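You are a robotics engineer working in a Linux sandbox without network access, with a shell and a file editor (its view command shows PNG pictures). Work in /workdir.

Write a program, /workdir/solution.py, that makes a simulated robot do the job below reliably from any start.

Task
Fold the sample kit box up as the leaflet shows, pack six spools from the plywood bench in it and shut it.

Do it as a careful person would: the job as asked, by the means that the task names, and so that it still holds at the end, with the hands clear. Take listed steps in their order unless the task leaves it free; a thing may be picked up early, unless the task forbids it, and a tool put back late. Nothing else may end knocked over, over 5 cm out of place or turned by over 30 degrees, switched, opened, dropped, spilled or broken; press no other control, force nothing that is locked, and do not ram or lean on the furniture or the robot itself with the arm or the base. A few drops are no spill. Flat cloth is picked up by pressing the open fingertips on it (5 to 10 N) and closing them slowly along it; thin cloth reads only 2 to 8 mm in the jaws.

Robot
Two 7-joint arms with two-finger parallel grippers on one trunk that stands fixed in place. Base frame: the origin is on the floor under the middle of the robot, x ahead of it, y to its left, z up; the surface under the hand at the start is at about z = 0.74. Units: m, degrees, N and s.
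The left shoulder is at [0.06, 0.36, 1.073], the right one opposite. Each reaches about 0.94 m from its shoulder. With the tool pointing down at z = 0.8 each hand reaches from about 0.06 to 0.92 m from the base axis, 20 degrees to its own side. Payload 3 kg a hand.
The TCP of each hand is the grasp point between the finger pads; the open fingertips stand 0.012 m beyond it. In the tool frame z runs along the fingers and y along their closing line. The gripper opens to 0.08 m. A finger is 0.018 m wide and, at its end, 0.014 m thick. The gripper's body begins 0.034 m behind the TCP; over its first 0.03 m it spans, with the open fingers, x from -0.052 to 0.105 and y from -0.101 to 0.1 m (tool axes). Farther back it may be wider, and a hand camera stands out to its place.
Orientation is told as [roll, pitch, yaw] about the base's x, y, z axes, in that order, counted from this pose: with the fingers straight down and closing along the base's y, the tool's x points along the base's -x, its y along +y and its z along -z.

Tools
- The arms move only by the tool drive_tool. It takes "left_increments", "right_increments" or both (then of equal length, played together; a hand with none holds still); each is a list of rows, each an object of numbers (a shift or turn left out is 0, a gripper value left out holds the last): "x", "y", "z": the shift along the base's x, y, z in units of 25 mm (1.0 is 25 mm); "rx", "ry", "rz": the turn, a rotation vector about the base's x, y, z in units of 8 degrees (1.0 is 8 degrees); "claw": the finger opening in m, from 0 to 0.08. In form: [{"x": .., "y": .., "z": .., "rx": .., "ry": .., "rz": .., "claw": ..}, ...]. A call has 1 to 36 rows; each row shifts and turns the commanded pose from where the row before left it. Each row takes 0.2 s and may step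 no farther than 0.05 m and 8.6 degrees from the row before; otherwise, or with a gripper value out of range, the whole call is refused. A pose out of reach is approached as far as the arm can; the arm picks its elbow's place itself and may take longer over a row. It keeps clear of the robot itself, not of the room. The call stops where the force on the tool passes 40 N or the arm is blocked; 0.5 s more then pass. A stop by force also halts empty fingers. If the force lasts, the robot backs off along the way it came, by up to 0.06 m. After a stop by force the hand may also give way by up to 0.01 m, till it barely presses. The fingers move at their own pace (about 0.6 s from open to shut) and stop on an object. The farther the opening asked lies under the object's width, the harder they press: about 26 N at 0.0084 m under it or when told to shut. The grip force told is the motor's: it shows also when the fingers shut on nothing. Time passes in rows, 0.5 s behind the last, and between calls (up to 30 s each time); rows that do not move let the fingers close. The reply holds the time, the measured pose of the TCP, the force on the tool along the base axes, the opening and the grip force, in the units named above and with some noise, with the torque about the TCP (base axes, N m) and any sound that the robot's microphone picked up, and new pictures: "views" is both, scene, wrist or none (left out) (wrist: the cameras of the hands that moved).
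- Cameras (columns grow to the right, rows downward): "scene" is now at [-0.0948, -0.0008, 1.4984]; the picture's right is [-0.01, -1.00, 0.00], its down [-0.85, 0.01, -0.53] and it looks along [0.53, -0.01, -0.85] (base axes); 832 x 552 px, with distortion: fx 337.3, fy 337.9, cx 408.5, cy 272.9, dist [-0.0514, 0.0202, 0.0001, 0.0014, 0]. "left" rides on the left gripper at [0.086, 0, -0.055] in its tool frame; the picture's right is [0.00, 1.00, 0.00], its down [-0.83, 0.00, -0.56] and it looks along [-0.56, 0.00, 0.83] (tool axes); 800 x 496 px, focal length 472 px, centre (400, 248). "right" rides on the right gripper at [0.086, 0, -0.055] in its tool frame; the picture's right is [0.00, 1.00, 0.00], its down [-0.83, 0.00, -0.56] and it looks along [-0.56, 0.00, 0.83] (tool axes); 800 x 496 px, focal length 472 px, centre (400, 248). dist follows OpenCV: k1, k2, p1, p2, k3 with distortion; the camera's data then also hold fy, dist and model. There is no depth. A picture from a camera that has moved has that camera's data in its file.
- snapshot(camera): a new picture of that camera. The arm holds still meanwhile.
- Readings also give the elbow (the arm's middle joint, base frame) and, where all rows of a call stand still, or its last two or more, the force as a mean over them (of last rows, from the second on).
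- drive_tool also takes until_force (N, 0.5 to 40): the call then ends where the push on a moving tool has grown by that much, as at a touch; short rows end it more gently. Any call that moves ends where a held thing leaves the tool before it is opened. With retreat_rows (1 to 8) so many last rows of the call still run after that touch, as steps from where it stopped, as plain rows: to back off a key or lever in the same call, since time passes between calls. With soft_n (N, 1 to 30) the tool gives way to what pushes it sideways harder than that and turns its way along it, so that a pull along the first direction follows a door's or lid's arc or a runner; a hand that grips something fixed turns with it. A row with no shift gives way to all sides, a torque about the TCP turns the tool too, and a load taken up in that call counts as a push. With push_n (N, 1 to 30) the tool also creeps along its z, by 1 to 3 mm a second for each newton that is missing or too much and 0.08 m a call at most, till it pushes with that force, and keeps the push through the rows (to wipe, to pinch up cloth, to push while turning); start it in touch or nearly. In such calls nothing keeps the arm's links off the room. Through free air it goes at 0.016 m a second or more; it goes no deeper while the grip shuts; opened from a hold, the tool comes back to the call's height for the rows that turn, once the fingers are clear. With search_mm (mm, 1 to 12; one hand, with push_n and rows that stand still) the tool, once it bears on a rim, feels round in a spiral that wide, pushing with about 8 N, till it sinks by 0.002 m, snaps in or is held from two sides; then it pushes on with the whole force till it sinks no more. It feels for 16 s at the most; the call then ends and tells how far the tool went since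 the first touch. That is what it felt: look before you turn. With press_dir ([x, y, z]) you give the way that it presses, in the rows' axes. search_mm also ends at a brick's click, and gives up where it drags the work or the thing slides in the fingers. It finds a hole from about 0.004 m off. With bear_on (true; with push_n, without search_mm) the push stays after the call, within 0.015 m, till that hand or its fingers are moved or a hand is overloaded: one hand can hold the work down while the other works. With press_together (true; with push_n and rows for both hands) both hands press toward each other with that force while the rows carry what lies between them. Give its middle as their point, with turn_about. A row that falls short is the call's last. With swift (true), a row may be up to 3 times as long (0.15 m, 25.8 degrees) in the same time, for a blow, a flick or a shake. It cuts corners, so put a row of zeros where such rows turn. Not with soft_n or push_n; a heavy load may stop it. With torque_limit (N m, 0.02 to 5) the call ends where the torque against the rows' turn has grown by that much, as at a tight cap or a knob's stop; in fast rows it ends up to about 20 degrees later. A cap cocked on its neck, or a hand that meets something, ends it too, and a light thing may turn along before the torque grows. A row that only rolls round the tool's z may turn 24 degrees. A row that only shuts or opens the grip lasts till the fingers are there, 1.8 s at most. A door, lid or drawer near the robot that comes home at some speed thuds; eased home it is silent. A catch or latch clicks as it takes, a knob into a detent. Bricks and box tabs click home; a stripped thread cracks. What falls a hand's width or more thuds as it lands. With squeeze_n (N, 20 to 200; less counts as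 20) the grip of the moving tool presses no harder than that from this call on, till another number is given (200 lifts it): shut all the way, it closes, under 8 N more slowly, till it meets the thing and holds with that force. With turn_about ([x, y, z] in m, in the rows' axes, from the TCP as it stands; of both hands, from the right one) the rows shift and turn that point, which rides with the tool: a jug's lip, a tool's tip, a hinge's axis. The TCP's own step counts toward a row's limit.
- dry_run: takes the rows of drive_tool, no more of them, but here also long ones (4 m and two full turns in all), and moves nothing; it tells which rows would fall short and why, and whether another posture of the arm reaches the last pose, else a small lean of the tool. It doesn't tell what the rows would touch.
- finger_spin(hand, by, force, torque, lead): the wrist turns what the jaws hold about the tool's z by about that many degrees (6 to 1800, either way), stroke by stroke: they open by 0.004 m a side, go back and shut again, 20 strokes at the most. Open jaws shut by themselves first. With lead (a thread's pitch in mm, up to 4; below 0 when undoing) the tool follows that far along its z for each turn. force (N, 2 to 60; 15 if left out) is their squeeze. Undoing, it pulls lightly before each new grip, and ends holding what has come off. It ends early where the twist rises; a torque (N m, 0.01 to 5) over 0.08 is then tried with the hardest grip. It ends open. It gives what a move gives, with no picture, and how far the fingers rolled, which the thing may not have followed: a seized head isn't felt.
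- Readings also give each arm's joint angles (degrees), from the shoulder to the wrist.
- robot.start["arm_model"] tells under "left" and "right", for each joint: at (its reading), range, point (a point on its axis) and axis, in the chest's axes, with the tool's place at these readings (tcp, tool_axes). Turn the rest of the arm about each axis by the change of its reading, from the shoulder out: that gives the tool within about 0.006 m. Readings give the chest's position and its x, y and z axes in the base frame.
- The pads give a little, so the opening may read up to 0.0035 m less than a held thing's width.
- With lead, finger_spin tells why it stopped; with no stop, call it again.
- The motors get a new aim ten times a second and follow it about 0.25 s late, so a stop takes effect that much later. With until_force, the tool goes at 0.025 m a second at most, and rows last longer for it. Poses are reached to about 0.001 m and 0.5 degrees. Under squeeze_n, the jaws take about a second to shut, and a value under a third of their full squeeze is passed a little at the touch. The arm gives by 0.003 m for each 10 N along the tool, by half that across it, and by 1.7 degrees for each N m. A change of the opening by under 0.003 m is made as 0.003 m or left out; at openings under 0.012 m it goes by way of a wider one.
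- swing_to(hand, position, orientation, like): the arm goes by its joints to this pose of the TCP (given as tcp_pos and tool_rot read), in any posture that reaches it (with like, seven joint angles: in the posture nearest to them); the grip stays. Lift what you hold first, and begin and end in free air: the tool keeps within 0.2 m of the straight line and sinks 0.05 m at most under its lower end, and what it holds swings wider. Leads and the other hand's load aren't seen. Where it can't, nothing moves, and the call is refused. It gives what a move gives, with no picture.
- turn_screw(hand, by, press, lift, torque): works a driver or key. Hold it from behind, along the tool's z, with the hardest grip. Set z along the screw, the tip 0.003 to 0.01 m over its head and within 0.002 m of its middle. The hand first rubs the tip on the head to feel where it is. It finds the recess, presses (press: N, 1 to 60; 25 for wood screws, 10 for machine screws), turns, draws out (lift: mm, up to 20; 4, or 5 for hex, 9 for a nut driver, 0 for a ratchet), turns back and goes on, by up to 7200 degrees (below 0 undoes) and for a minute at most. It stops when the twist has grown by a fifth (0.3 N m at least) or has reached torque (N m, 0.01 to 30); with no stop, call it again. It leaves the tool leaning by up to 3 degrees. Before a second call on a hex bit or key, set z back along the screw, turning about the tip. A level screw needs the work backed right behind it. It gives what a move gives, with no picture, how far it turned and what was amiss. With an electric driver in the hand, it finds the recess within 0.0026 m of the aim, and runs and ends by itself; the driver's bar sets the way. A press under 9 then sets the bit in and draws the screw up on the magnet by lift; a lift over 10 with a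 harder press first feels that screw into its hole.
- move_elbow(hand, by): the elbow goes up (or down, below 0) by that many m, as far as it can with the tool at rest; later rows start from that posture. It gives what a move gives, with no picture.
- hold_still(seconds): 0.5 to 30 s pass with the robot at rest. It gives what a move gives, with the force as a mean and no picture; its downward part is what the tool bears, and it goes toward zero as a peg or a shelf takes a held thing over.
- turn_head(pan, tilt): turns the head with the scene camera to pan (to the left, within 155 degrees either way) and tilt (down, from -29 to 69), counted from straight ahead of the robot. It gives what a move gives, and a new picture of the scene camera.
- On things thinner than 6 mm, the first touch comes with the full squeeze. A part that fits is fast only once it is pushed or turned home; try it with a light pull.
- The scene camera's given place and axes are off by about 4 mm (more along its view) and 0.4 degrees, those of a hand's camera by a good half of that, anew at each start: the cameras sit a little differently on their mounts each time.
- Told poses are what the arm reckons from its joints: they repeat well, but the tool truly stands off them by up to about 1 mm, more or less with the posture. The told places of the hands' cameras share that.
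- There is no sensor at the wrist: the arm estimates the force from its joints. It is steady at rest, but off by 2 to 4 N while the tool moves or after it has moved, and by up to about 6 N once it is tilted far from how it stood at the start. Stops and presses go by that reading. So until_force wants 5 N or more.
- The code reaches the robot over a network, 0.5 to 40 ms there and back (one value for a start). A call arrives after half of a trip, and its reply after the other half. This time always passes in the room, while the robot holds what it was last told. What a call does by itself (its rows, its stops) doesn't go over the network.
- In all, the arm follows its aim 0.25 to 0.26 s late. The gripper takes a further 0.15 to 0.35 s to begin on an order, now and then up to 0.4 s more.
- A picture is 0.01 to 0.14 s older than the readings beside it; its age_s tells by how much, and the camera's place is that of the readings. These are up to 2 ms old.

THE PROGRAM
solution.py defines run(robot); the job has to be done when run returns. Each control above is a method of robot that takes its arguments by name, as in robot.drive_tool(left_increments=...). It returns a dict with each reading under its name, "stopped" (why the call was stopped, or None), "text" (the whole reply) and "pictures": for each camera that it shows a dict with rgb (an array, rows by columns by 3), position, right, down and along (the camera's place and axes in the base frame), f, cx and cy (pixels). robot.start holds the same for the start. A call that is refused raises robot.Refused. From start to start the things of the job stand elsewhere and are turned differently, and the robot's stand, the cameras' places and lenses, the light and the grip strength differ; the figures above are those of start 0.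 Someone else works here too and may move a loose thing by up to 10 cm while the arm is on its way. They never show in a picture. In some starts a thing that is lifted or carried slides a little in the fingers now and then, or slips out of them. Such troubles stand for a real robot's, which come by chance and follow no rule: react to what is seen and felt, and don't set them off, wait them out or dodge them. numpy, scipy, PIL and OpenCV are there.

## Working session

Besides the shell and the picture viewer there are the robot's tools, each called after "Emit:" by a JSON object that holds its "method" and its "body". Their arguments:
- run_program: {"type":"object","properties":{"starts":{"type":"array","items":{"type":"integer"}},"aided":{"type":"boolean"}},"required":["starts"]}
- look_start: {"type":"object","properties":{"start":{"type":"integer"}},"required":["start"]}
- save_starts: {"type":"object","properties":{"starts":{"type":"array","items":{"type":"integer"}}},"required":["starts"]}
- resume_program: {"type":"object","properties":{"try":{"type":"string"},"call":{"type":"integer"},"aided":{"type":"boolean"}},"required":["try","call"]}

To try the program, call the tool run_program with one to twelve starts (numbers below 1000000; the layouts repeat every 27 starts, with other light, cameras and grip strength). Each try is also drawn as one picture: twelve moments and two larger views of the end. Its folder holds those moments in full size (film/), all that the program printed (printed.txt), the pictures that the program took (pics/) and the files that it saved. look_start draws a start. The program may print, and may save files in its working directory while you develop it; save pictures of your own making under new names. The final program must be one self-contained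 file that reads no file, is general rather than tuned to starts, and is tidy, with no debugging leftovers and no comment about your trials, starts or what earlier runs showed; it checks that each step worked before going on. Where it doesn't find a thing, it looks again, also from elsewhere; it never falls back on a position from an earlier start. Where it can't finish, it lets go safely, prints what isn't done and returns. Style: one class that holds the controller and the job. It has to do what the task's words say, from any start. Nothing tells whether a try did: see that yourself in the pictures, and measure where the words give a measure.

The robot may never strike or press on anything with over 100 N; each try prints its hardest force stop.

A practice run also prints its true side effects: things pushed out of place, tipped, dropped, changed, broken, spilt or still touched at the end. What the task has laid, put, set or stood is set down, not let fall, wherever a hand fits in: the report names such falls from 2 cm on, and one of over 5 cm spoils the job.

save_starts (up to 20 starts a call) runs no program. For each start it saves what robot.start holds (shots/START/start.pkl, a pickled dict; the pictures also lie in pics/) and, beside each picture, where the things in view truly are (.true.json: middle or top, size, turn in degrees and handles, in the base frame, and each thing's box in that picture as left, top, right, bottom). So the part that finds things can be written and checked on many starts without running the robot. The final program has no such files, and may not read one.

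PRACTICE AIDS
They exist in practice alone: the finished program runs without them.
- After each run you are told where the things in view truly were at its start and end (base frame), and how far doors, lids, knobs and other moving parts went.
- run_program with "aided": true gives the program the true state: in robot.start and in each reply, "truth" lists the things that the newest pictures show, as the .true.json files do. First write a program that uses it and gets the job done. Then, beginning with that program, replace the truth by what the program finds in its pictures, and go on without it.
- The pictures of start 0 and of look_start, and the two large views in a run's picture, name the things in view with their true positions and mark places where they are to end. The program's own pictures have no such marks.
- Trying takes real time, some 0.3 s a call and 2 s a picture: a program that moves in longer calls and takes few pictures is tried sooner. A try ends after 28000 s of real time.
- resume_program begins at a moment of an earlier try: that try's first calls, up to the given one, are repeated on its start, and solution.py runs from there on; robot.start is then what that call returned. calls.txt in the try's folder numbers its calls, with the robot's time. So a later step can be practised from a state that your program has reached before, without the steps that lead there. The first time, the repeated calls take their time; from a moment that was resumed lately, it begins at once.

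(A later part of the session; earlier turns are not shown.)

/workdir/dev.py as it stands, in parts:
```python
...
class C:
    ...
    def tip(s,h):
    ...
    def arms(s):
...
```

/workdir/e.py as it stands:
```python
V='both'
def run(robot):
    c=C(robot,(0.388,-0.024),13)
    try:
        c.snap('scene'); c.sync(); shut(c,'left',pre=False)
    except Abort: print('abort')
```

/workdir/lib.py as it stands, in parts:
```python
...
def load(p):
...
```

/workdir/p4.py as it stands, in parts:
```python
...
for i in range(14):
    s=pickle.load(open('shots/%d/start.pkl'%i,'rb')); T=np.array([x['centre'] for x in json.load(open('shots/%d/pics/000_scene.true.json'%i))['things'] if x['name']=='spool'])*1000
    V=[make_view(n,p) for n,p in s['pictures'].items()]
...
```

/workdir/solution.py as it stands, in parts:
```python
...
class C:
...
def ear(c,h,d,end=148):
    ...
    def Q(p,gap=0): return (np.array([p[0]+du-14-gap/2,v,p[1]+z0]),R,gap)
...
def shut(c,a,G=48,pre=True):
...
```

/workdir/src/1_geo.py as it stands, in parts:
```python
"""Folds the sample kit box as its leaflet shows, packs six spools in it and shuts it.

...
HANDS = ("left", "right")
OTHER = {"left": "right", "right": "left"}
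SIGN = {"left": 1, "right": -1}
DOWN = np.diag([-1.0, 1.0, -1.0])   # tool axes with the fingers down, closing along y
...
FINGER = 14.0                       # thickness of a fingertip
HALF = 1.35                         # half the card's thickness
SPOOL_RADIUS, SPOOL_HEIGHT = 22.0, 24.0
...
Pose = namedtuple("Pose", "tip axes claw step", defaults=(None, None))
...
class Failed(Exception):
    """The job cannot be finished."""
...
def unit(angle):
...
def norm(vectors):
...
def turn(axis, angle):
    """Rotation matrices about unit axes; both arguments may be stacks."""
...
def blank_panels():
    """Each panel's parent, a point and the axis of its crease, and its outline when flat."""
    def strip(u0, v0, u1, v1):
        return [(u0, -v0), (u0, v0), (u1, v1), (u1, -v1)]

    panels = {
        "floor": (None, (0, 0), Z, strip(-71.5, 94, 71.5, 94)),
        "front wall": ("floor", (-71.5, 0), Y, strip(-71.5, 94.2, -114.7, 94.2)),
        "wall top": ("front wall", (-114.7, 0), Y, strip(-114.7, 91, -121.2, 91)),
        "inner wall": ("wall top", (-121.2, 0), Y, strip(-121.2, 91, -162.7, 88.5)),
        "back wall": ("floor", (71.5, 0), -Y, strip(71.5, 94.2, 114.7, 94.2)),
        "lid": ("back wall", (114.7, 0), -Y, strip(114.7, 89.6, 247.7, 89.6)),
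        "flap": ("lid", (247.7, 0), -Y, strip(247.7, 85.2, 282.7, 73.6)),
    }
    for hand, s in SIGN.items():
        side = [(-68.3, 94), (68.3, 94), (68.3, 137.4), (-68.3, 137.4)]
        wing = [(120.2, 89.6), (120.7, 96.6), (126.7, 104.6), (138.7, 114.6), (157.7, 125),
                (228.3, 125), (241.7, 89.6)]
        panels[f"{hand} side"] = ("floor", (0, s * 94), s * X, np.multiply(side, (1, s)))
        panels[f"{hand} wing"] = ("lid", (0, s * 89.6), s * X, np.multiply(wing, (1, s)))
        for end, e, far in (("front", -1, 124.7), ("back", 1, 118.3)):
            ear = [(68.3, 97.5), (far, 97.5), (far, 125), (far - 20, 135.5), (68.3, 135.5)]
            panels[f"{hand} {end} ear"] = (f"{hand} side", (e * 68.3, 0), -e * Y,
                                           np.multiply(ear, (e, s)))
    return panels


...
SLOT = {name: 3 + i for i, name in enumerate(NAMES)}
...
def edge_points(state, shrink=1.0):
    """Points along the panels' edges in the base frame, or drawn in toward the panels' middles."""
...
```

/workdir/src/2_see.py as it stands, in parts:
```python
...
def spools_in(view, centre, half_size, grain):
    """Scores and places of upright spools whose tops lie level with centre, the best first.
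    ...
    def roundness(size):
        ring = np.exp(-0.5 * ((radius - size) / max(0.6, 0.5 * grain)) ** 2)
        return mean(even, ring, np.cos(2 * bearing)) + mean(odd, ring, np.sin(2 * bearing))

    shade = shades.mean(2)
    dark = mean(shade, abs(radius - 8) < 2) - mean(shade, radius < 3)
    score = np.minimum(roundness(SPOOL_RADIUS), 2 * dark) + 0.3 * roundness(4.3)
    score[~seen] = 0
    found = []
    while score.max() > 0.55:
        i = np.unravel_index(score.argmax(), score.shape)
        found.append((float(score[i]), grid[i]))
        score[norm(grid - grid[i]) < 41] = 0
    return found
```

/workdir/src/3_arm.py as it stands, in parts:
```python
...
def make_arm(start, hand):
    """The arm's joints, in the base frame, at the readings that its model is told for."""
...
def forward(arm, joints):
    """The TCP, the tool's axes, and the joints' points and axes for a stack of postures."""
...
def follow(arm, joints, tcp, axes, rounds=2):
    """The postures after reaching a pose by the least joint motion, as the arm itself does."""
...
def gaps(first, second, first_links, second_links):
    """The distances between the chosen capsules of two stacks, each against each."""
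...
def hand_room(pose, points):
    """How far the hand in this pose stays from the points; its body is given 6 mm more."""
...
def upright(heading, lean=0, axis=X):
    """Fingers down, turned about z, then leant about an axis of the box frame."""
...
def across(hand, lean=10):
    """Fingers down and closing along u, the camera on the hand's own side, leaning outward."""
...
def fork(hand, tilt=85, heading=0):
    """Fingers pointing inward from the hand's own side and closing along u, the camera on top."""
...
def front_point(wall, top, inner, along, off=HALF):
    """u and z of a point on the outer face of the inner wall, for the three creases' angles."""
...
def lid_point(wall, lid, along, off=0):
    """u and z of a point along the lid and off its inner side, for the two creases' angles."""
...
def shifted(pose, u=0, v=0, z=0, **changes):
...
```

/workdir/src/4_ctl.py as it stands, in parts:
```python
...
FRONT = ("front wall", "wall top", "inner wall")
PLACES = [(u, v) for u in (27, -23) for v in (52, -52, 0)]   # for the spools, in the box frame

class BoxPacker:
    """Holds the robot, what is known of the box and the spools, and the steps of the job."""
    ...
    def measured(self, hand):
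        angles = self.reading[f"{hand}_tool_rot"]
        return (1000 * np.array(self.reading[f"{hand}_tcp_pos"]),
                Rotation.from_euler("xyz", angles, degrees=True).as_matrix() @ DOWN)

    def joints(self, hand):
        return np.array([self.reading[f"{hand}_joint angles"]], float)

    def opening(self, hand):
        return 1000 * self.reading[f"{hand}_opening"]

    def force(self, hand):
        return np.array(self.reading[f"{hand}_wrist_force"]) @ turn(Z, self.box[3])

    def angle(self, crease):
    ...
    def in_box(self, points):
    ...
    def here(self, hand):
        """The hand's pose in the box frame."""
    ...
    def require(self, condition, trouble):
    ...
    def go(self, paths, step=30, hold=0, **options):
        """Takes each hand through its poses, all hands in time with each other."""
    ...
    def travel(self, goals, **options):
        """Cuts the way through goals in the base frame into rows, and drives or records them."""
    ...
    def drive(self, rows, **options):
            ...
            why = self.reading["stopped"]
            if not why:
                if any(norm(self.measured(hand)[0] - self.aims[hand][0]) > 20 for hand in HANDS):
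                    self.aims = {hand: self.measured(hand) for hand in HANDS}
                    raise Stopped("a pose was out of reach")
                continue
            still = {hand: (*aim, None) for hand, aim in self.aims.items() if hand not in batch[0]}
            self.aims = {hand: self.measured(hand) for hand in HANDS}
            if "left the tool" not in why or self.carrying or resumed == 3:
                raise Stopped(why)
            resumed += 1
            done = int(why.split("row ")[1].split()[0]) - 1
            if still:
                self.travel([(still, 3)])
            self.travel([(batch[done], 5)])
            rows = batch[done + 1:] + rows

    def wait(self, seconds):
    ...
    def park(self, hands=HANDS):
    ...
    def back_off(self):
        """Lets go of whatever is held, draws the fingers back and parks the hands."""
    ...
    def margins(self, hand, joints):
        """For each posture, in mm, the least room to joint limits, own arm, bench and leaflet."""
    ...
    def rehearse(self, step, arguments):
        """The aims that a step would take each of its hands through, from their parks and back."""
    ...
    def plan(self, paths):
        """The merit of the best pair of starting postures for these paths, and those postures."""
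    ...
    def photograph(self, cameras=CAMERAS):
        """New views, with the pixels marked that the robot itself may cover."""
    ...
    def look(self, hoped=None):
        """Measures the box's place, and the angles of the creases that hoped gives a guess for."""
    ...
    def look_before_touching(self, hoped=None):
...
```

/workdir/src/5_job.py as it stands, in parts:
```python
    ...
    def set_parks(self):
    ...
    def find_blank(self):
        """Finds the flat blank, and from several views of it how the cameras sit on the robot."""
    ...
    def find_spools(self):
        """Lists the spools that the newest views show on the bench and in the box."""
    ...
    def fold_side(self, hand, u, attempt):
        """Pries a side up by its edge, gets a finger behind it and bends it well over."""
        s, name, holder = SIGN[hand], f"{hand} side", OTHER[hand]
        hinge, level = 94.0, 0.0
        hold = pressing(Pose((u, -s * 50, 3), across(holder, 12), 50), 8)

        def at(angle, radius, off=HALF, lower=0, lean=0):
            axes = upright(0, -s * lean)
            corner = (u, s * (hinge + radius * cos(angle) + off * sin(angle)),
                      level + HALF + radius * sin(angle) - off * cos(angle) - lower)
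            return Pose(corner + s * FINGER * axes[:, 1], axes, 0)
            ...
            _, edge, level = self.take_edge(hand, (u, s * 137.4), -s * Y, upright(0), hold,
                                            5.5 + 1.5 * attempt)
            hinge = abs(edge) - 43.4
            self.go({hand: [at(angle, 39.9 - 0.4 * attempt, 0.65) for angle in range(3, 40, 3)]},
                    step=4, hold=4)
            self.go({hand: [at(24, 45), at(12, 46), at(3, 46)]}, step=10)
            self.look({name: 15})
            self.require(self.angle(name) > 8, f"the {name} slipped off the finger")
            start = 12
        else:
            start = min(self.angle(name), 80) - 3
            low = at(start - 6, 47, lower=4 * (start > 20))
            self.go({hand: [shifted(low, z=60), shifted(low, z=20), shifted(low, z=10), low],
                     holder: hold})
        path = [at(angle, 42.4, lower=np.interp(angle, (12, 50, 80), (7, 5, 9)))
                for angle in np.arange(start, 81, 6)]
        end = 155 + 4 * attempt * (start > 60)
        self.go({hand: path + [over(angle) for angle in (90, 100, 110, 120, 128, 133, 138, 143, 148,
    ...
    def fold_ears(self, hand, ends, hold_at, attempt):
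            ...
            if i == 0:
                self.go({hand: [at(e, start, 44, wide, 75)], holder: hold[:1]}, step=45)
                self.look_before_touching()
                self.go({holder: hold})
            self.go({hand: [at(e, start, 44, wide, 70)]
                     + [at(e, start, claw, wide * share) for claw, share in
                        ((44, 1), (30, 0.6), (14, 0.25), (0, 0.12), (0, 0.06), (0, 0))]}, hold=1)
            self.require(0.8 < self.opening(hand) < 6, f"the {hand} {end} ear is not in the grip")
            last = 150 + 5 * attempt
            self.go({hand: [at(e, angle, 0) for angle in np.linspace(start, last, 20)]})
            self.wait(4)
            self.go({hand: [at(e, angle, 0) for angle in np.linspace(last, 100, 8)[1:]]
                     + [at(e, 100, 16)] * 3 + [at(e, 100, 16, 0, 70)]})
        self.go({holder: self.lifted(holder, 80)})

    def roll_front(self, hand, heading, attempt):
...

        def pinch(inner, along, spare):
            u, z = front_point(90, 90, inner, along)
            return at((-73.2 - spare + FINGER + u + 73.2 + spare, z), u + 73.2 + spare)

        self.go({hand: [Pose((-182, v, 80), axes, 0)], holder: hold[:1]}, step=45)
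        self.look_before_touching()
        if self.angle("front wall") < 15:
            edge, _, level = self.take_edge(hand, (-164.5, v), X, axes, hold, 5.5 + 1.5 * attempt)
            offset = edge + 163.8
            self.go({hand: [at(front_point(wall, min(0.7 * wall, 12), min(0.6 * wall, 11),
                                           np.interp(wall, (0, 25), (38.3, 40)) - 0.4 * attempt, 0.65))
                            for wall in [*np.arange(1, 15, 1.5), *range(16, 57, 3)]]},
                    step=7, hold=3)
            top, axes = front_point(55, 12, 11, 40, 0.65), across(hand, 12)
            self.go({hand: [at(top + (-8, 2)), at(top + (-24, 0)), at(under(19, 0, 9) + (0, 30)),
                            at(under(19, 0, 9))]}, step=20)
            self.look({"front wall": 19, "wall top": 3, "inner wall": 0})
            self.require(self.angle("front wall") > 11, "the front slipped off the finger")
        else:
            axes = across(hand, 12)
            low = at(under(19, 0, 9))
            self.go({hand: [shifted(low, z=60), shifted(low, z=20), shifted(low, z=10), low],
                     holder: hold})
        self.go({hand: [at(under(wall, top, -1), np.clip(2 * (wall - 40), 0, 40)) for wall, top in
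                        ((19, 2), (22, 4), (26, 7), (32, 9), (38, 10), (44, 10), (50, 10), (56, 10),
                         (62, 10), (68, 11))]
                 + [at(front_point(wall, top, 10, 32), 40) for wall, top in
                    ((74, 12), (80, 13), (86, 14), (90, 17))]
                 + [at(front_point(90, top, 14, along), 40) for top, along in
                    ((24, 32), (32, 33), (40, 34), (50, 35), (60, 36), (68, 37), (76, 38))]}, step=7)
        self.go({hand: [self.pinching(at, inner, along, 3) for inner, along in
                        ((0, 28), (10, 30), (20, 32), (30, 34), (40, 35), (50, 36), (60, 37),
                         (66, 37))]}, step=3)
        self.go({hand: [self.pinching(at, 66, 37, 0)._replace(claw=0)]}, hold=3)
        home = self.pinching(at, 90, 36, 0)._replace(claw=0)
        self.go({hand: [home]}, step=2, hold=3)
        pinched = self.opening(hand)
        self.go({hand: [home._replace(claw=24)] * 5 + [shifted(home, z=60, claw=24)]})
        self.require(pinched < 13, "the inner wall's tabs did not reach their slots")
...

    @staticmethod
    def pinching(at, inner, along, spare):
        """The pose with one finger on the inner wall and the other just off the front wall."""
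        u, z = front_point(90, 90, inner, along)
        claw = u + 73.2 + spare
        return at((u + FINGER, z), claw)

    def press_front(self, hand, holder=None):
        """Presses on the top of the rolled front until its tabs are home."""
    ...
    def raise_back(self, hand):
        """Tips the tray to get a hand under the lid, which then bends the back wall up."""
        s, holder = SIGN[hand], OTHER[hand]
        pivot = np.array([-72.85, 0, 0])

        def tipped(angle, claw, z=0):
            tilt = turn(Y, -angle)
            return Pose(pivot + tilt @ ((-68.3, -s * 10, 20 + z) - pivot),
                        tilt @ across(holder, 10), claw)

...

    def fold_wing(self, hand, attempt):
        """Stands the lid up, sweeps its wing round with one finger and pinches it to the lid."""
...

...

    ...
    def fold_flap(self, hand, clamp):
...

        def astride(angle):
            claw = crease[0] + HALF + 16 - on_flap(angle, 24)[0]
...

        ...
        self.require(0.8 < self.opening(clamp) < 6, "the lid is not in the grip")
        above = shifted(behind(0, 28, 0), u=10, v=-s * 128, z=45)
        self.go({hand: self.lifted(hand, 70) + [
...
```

```bash
cd /workdir && python3 - <<'E'
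s=open('src/5_job.py').read()
s=s.replace('''        def pinch(inner, along, spare):
            u, z = front_point(90, 90, inner, along)
            return at((-73.2 - spare + FINGER + u + 73.2 + spare, z), u + 73.2 + spare)
''','''        def astride(inner, along, spare):
            u, z = front_point(90, 90, inner, along)
            return at((u + FINGER, z), u + 73.5 + spare)
''')
s=s.replace('''    @staticmethod
    def pinching(at, inner, along, spare):
        """The pose with one finger on the inner wall and the other just off the front wall."""
        u, z = front_point(90, 90, inner, along)
        claw = u + 73.2 + spare
        return at((u + FINGER, z), claw)

''','').replace("self.pinching(at, ","astride(").replace("offset = edge + 163.8","offset = edge + 163.2")
s=s.replace('''"the front slipped off the finger")
''','''"the front slipped off the finger")
            offset = 0.0
''').replace("            start = 12\n","            start, hinge = 12, 94.0\n")
s=s.replace("        s = -s\n","").replace("u=10, v=-s * 128, z=45","u=10, z=45")
s=s.replace("last = 150 + 5 * attempt","last = 150 + 5 * attempt * (start > 60)")
s=s.replace('''        found = []
        for view in self.views:
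            found += [(score + 0.2 * (view["name"] != "scene"), place) for score, place in
                      spools_in(view, self.box[:3] + (20, 0, SPOOL_HEIGHT), (300, 480), 2)]
        self.spools = []
        for _, place in sorted(found, key=lambda x: -x[0]):
            if not self.is_packed(place) and all(norm(place - other) > 38 for other in self.spools):
                self.spools.append(place)

    def is_packed(self, place):
        u, v, _ = self.in_box(place)
        return -70 < u < 72 and abs(v) < 94
''','''        found = []
        for view in self.views:
            for score, top in spools_in(view, self.box[:3] + (20, 0, SPOOL_HEIGHT), (300, 480), 2):
                if self.is_packed(top):
                    sight = view["position"] - top
                    top = top + sight * 2 * HALF / sight[2]
                found.append((score + 0.2 * (view["name"] != "scene"), top))
        self.spools = []
        for _, top in sorted(found, key=lambda x: -x[0]):
            if all(norm(top - other) > 38 for other in self.spools):
                self.spools.append(top)

    def is_packed(self, top):
        u, v, _ = self.in_box(top)
        return -70 < u < 72 and abs(v) < 94
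''')
open('src/5_job.py','w').write(s)
s=open('src/4_ctl.py').read()
s=s.replace('''            if "left the tool" not in why or self.carrying or resumed == 3:
''','''            if "left the tool" not in why and "until_force" in options:
                return
            if "left the tool" not in why or self.carrying or resumed == 3:
''')
open('src/4_ctl.py','w').write(s)
E
cat > src/6_end.py <<'E'
    def shut_lid(self, hand):
        """Pushes the lid over with one finger while the other bends the flap in behind the front."""
        s, holder = SIGN[hand], OTHER[hand]

        def at(rear, claw, pitch):
            u, z = rear - unit(pitch) * claw / 2
            return Pose((u, -s * 20, z), turn(Y, -pitch) @ across(hand, 0), claw)

        def pushing(slope):
            if slope <= 90:
                rear = lid_point(slope, 0, 133, -HALF) - (0, np.interp(slope, (50, 70), (3, 14)))
            else:
                rear = lid_point(90, slope - 90, np.interp(slope, (90, 150), (119, 115)), -HALF)
            return at(rear, 70, np.interp(slope, (120, 157), (0, 4)))

        def tucking(slope, flap, along, u=0, z=0):
            front = (lid_point(90, slope - 90, 133) + along * unit(slope + flap)
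                     + HALF * unit(slope + flap - 90))
            below = (lid_point(90, slope - 90, 0, -HALF) - front) @ unit(slope - 90)
            pitch = np.degrees(np.arcsin(below / 48)) + slope - 180
            return at(front + 48 * unit(pitch) + (u, z), 48, pitch)

        def on_lid(z, claw=80, pitch=0):
            return at(np.array([-17, z]), claw, pitch)

        def backing(u, out=66, z=37):
            return Pose((u, -s * out, z), fork(holder, 62, -12), 0)

        corner = Pose((-76, -s * 86, 54), fork(holder, 58), 0)
        slope = np.clip(self.angle("back wall") + self.angle("lid"), 45, 80)
        start = shifted(pushing(slope), u=25)
        self.go({hand: [Pose((130, s * 110, 265), start.axes, 70), shifted(start, z=90)],
                 holder: [shifted(corner, z=50)]}, step=45)
        self.look_before_touching()
        self.go({hand: [start], holder: [shifted(corner, z=6), shifted(corner, step=2),
                                         shifted(corner, z=-7, step=2)]})
        self.go({hand: [pushing(angle) for angle in (*np.linspace(slope, 90, 7), *range(97, 154, 7),
                                                     157)]}, step=12)
        self.go({holder: [shifted(corner, z=1, step=3), shifted(corner, v=-s * 54, z=21),
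                          backing(0, 160, 70), backing(105, 140, 55), backing(105)]})
        self.look({"back wall": 90, "lid": 66})
        self.require(self.angle("lid") > 45, "the lid slipped off the finger")
        self.go({holder: [backing(87)]}, step=4)
        self.go({hand: [tucking(157, 55, 27)] * 2 + [tucking(157, 65, 27), tucking(157, 75, 27, 1)]},
                step=3)
        self.go({hand: [tucking(157, 85, 26, 2), tucking(158, 95, 25, 3, -1),
                        tucking(159, 108, 24, 4, -2)],
                 holder: [backing(86), backing(85), backing(84)]}, step=3)
        tucked = tucking(168, 105, 19, 4, -2)
        self.go({hand: [tucking(162, 108, 23, 4, -2), tucking(165, 107, 21, 4, -2), tucked]}, step=3)
        self.go({hand: [shifted(tucked, u=-8)], holder: [backing(87)]}, step=3)
        self.go({hand: [on_lid(59, 56, 9), on_lid(56, 64, 6), on_lid(53, 72, 3), on_lid(51)]}, step=5)
        self.go({hand: [on_lid(42)]}, step=3)
        self.wait(8)
        self.go({holder: [backing(102), backing(105, 150, 70)]})
        self.go({hand: [on_lid(60)._replace(step=5), on_lid(110)]})

    # ------------------------------------------------------------ the spools

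    def obstacles(self, without):
        """Points on the box and on the spools but one, in the box frame."""
        rim = SPOOL_RADIUS * np.c_[unit(np.arange(0, 360, 12)).T, np.zeros(30)]
        points = [edge_points(self.box, shrink) for shrink in (1, 0.8, 0.6, 0.4, 0.2)]
        points += [top + rim for top in self.spools if top is not without]
        return self.in_box(np.concatenate(points))

    def ways_to_move(self, top, goal):
        """Hands, and headings to take the spool and to set it down at, that leave the hand room."""
        points, start = self.obstacles(top), self.in_box(top)

        def room(spool, heading, claw):
            return hand_room(Pose(spool - GRIP_DEPTH * Z, upright(heading), claw), points)

        takes = {heading: room(start, heading, 58) for heading in range(-180, 180, 15)}
        puts = {heading: room(goal, heading, 49) for heading in (-135, -45, 45, 135)}
        takes = [heading for heading in takes if takes[heading] >= min(4, max(takes.values()))]
        puts = [heading for heading in puts if puts[heading] >= min(0.5, max(puts.values()) - 1)]
        for hand in sorted(HANDS, key=lambda hand: -SIGN[hand] * start[1]):
            easy = -45 * SIGN[hand]
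            for put in sorted(puts, key=lambda heading: abs(heading - easy)):
                for take in sorted(takes, key=lambda x: abs(x - put) + 0.5 * abs(x - easy))[:2]:
                    yield hand, top, take, goal, put

    def move_spool(self, hand, top, take, goal, put):
        """Takes a spool by its upper flange and sets it down with its top at goal (box frame)."""
        grip = Pose(self.in_box(top) - GRIP_DEPTH * Z, upright(take), 58)
        self.go({hand: [shifted(grip, z=85)]}, step=45)
        if self.script is None:
            seen = [place for _, place in spools_in(self.photograph([hand])[0], top, (60, 60), 1)
                    if norm(place - top) < 10]
            self.require(seen, "the spool is not where it was")
            grip = grip._replace(tip=self.in_box(seen[0]) - GRIP_DEPTH * Z)
        self.go({hand: [shifted(grip, z=22)]})
        self.go({hand: [grip]}, step=5, until_force=8)
        self.require(self.here(hand).tip[2] < grip.tip[2] + 3, "a finger met something")
        self.go({hand: [grip._replace(claw=0)]})
        self.require(38 < self.opening(hand) < 47, "the spool is not in the grip")
        self.carrying = True
        way = [shifted(grip, z=54, claw=None)]
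        (u, v, height), place = way[0].tip, Pose(goal - GRIP_DEPTH * Z, upright(put))
        if abs(goal[1]) < 94:
            if u > -10:
                out = np.sign(v) * max(abs(v), 215)
                way += [Pose((u, out, height), grip.axes), Pose((-23, out, height), grip.axes)]
            way.append(Pose((-23, goal[1], height), place.axes))
        way.append(Pose((*goal[:2], height), place.axes))
        self.go({hand: way}, step=25)
        self.require(self.opening(hand) > 38, "the spool has slipped out of the grip")
        if self.script is None:
            self.photograph([hand])
        landed = self.lower_spool(hand, place)
        if not landed:
            self.go({hand: way[::-1]}, step=25)
            self.lower_spool(hand, grip._replace(claw=None))
        self.carrying = False
        rest = self.here(hand)._replace(claw=49)
        self.go({hand: [shifted(rest, z=0.5)] * 3 + [shifted(rest, z=25, step=10), shifted(rest, z=90)]})
        if landed and abs(goal[1]) < 94:
            self.go({hand: [Pose((-23, goal[1], 125), rest.axes)]})
        self.require(landed, "the spool's place was not free")

    def lower_spool(self, hand, place):
        """Lowers the spool until it bears on something; tells whether that is as low as meant."""
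        self.go({hand: [shifted(place, z=-2)]}, step=5, until_force=6)
        return self.here(hand).tip[2] < place.tip[2] + 11

    def free_edge(self, hand):
        """The u at which the fingers have most room beside this side, and the spools in their way."""
        def in_way(u):
            return [top for top in self.spools
                    if norm(np.maximum(abs(self.in_box(top)[:2] - (u, 158 * SIGN[hand]))
                                       - (11, 21), 0)) < SPOOL_RADIUS + 4]

        return min(((u, in_way(u)) for u in (0, 12, -12, 24, -24, 36, -36)), key=lambda x: len(x[1]))

    def move_aside(self, top):
        """Stands a spool on a free spot of the bench a little farther from the box."""
        u, v, z = self.in_box(top)
        others = [self.in_box(other) for other in self.spools if other is not top]
        spots = [np.array([u + ahead, np.sign(v) * out, z])
                 for out in range(220, 301, 20) for ahead in range(-80, 81, 20)
                 if -60 < (turn(Z, self.box[3]) @ (u + ahead, np.sign(v) * out, 0))[0] < 180]
        self.require(spots, "there is no free spot for a spool")
        goal = max(spots, key=lambda spot: min([75] + [norm(spot - other) for other in others])
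                   - 0.1 * norm(spot - (u, v, z)))
        self.perform(self.move_spool, self.ways_to_move(top, goal))

    def pack_one(self):
        packed = [self.in_box(top) for top in self.spools if self.is_packed(top)]
        loose = [top for top in self.spools if not self.is_packed(top)]
        free = [np.array([u, v, SPOOL_HEIGHT + 2 * HALF]) for u, v in PLACES
                if all(norm(other[:2] - (u, v)) > 30 for other in packed)]
        self.require(loose and free, "no more spools were found")
        top = min(loose, key=lambda top: norm(self.in_box(top) - free[0]))
        self.perform(self.move_spool, self.ways_to_move(top, free[0]))

    # ------------------------------------------------------------ the order of the job

    def see_to(self, name, done, work, hoped, tries=4):
        """Works at a step until the pictures show it done. hoped guesses the angles it leaves."""
        for attempt in range(tries):
            if done():
                return
            try:
                work(attempt)
            except (Stopped, self.robot.Refused) as trouble:
                print(f"{name}: {trouble}")
                self.back_off()
            self.look_around(hoped)
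        if not done():
            raise Failed(name)

    def look_around(self, hoped):
        """Looks at box and spools from the parks, and from farther out if that is not enough."""
        for outward in (0, 60, -40):
            try:
                if outward:
                    self.travel([({hand: (self.parks[hand] + (0, outward * SIGN[hand], 40),
                                          self.aims[hand][1], None) for hand in HANDS}, 45)])
                self.look(hoped)
                self.find_spools()
                if len(self.spools) >= 6 or self.angle("lid") > 30:
                    break
            except Stopped as trouble:
                print(f"While looking: {trouble}")
        self.set_parks()
        self.park()

    def work_at_side(self, hand, attempt):
        u, in_way = self.free_edge(hand)
        if in_way:
            self.move_aside(in_way[0])
        else:
            self.perform(self.fold_side, [(hand, u, attempt)])

    def steps(self):
        """The job in the leaflet's order: name, test of the result, work, angles hoped for."""
        def past(angle, *creases):
            return lambda: all(self.angle(crease) >= angle for crease in creases)

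        def hands_by_heading():
            return sorted(HANDS, key=lambda hand: SIGN[hand] * self.box[3])

        for hand in HANDS:
            side, ears = f"{hand} side", [f"{hand} back ear", f"{hand} front ear"]
            yield (f"clearing the {side}", lambda: not self.free_edge(hand)[1],
                   lambda n: self.move_aside(self.free_edge(hand)[1][0]), {})
            yield (f"folding the {side}", past(82, side), lambda n: self.work_at_side(hand, n),
                   {side: 87, **dict.fromkeys(ears, -13)})
        for hand in HANDS:
            ears = [f"{hand} back ear", f"{hand} front ear"]
            yield (f"folding the {hand} ears", past(78, *ears),
                   lambda n: self.perform(self.fold_ears, [
                       (hand, [ear.split()[1] for ear in ears if self.angle(ear) < 78], place, n)
                       for place in ("lid", "front")]), dict.fromkeys(ears, 86))
        yield ("rolling the front in", past(75, *FRONT),
               lambda n: self.perform(self.roll_front, [
                   (hand, heading, n) for hand in hands_by_heading() for heading in (0,)]),
               dict.fromkeys(FRONT, 90))
        lid = {"back wall": 44, "lid": 5}
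        yield ("raising the back wall", past(30, "back wall"),
               lambda n: self.perform(self.raise_back, [(hand,) for hand in hands_by_heading()[::-1]]),
               lid)
        wings = {hand: f"{hand} wing" for hand in HANDS}

        def flat_wings():
            return [hand for hand in hands_by_heading() if self.angle(wings[hand]) < 80]

        def wing_step(left_over):
            return ("folding a wing of the lid", lambda: len(flat_wings()) <= left_over,
                    lambda n: self.perform(self.fold_wing, [(hand, n) for hand in flat_wings()]),
                    {**lid, **{wings[hand]: self.angle(wings[hand]) for hand in HANDS}})

        yield wing_step(1)
        yield ("folding the flap", past(48, "flap"),
               lambda n: self.perform(self.fold_flap, [(OTHER[hand], hand) for hand in flat_wings()]),
               {**lid, "flap": 60})
        yield wing_step(0)
        for count in range(1, 7):
            yield (f"packing spool {count}", lambda: sum(map(self.is_packed, self.spools)) >= count,
                   lambda n: self.pack_one(), lid)
        yield ("shutting the lid",
               lambda: self.angle("back wall") + self.angle("lid") > 174 and self.angle("flap") > 70,
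               lambda n: self.perform(self.shut_lid, [(hand,) for hand in hands_by_heading()]),
               {"back wall": 88, "lid": 94, "flap": 85})

    def run(self):
        try:
            self.find_blank()
            self.find_spools()
            for step in self.steps():
                self.see_to(*step)
            print("The box is folded, packed and shut.")
        except (Failed, Stopped, self.robot.Refused) as trouble:
            self.back_off()
            print(f"Not done: {trouble}, and all that follows it.")


def run(robot):
    BoxPacker(robot).run()
E
sed -i 's/^PLACES = /GRIP_DEPTH = 10.0   # how far below its top the fingertips take a spool\nPLACES = /' src/4_ctl.py
cat > build.sh <<'E'
# sh build.sh            -> final solution.py
# sh build.sh dev        -> with the logging wrapper and e.py
cat src/1_geo.py src/2_see.py src/3_arm.py src/4_ctl.py src/5_job.py src/6_end.py > job.py
if [ "$1" = dev ]; then cat job.py src/dev.py e.py > solution.py; else cp job.py solution.py; fi
E
cat > kin2.py <<'E'
"kinematic check of all steps on the known layouts"
import sys,pickle,json,time
from job import *
np.set_printoptions(suppress=True,linewidth=220,precision=0)
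class Kin:
    class Refused(Exception): pass
    def __init__(s,i):
        s.start=pickle.load(open('shots/%d/start.pkl'%i,'rb')); s.arms={h:make_arm(s.start,h) for h in HANDS}; s.q={h:np.array([s.start[h+'_joint angles']]) for h in HANDS}; s.t=0
        s.cmd={h:[x[0] for x in forward(s.arms[h],s.q[h])[:2]] for h in HANDS}
    def read(s):
        r={'stopped':None}
        for h in HANDS:
            p,R=s.cmd[h]; r[h+'_tcp_pos']=p/1000; r[h+'_tool_rot']=Rotation.from_matrix(R@DOWN).as_euler('xyz',degrees=True); r[h+'_joint angles']=s.q[h][0]; r[h+'_opening']=0.04; r[h+'_wrist_force']=np.zeros(3)
        return r
    def put(s,h,p,R,q): s.cmd[h]=[p,R]; s.q[h]=q
class K(BoxPacker):
    def perform(s,step,variants,show=True):
        t0=time.time(); best=None; out=[]
        for a in variants:
            paths=s.rehearse(step,a); m,post=s.plan(paths); out.append('%s:%.0f'%(a[0][0]+''.join(str(x)[:4]+',' for x in a[1:] if isinstance(x,(str,int))),m))
            if best is None or m>best[0]+2: best=m,post,paths,a
            if m>12 and not ALL: break
        m,post,paths,a=best; L={}; txt=''
        for h,path in paths.items():
            q=post[h][None]; M=[]; L[h]=[]; Q=[]; d=abs(q-s.joints(h)).max()
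            for p,R in path:
                q=follow(s.arms[h],q,p,R); mm,l=s.margins(h,q); M.append(np.r_[mm[:,0],30-10*norm(forward(s.arms[h],q)[0][0]-p)]); L[h].append(l[0]); Q.append(q[0])
            M=np.array(M); k=M.min(0).argmin(); Q=np.array(Q); j=np.minimum(Q-s.arms[h]['limits'][:,0],s.arms[h]['limits'][:,1]-Q).min(0).argmin()
            txt+=' | %s %s %.0f @%d%% d%.0f'%(h[0],['q%d'%(j+1),'own','bench','leaf','side','reach'][k],M.min(),100*M[:,k].argmin()/len(M),d)
            if VERB: txt+=str(Q[M[:,k].argmin()])
            s.robot.put(h,*path[-1],q)
        if len(L)==2:
            g=gaps(np.array(L['left']),np.array(L['right']),slice(5,None),slice(5,None)); g[...,-2:,-2:]=1e9; i=np.unravel_index(g.argmin(),g.shape); txt+=' | arms %.0f @%d%% %d/%d'%(g.min()-25,100*i[0]/len(g),i[1]+5,i[2]+5)
        s.reading=s.robot.read(); s.aims={h:s.measured(h) for h in HANDS}
        RES.setdefault(step.__name__,[]).append((m,I,'%s %.1fs'%(' '.join(out),time.time()-t0)+txt))
        if step.__name__=='move_spool':
            s.spools=[x if x is not a[1] else s.box[:3]+turn(Z,s.box[3])@a[3] for x in s.spools]
        if step.__name__=='fold_wing': s.box[SLOT[a[0]+' wing']]=90
    def see_to(s,name,done,work,hoped,tries=4):
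        for _ in range(3 if 'clear' in name else 1):
            if done(): break
            work(0)
        for k,v in hoped.items():
            if 'wing' not in k: s.box[SLOT[k]]=v
RES={}; ALL='all' in sys.argv; VERB='v' in sys.argv
for I in [int(x) for x in sys.argv[1:] if x.isdigit()] or range(14):
    r=Kin(I); j=K(r); T=json.load(open('shots/%d/pics/000_scene.true.json'%I))['things']; b=[x for x in T if x['name']=='sample kit box'][0]
    j.box[:4]=b['centre'][0]*1000,b['centre'][1]*1000,740,b['yaw']+90; j.spools=[np.array([*x['centre'][:2],0.764])*1000 for x in T if x['name']=='spool']
    j.leaflet=edge_points(j.box)[:,0].max()+5; j.set_parks()
    for h in HANDS:
        R=upright(-120*SIGN[h]); q=r.q[h]; p0=r.cmd[h][0]
        for k in np.linspace(0,1,16): q=follow(r.arms[h],q,p0+k*(j.parks[h]-p0),upright(-120*SIGN[h]*k))
        r.put(h,j.parks[h],R,q)
    j.reading=r.read(); j.aims={h:j.measured(h) for h in HANDS}
    for st in j.steps(): j.see_to(*st)
for k,v in RES.items():
    print('==',k,len(v),np.array(sorted(x[0] for x in v))[:14])
    for x in sorted(v)[:(99 if 'full' in sys.argv else 5)]:
        if x[0]<14 or 'full' in sys.argv: print('   %3.0f #%d %s'%x)
E
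sh build.sh && cp solution.py /tmp/x.py && time python3 kin2.py 0 full
```

```text
== fold_side 2 [15. 15.]
    15 #0 r0,0,:15 0.4s | l reach 30 @89% d80 | r reach 28 @83% d87 | arms 15 @58% 9/10
    15 #0 l0,0,:15 0.5s | l reach 26 @83% d114 | r reach 30 @75% d12 | arms 15 @58% 10/9
== fold_ears 2 [ 9. 25.]
     9 #0 rlid,0,:9 rfron,0,:-0 1.5s | l reach 30 @5% d23 | r q4 9 @54% d124 | arms 15 @27% 6/9
    25 #0 llid,0,:25 0.7s | l reach 28 @55% d96 | r reach 30 @4% d99 | arms 36 @28% 9/6
== roll_front 1 [14.]
    14 #0 r0,0,:2 l0,0,:14 1.3s | l reach 24 @45% d17 | r reach 30 @1% d77 | arms 14 @77% 10/7
== raise_back 1 [25.]
    25 #0 l:25 0.6s | l side 26 @98% d109 | r reach 25 @49% d123 | arms 137 @58% 10/9
== fold_wing 2 [14. 25.]
    14 #0 r0,:14 0.5s | l q3 14 @32% d87 | r reach 30 @36% d25 | arms 73 @59% 9/10
    25 #0 r0,:10 l0,:25 1.0s | l side 26 @0% d0 | r reach 27 @17% d82 | arms 73 @59% 10/9
== fold_flap 1 [10.]
    10 #0 lrigh,:10 0.7s | l q7 10 @23% d119 | r reach 30 @81% d62 | arms 37 @64% 9/11
== move_spool 6 [-26.  18.  19.  25.  25.  25.]
   -26 #0 l-45,-45,:-42 l-60,-45,:-42 l-135,-135,:-40 l-120,-135,:-43 l45,45,:-46 l30,45,:-42 l135,135,:-42 l120,135,:-42 r45,45,:-26 r30,45,:-26 r-45,-45,:-26 r-30,-45,:-26 r135,135,:-26 r120,135,:-26 r-135,-135,:-26 r-120,-135,:-26 2.5s | r reach 30 @35% d0
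    18 #0 l-120,-135,:18 0.5s | l q4 18 @39% d141
    19 #0 r45,45,:19 0.4s | r q4 19 @18% d57
    25 #0 l-45,-45,:-28 l-60,-45,:-30 l-135,-135,:-26 l-120,-135,:-27 l45,45,:-28 l30,45,:-27 l135,135,:-26 l120,135,:-57 r45,45,:25 1.6s | r reach 30 @21% d61
    25 #0 r-45,-45,:25 0.4s | r q4 28 @17% d9
    25 #0 r-60,-45,:25 0.5s | r reach 30 @6% d68
== shut_lid 1 [12.]
    12 #0 r:12 0.8s | l q4 29 @48% d150 | r reach 30 @90% d32 | arms 12 @45% 11/9
real	0m14.772s
user	0m14.360s
sys	0m0.370s
```

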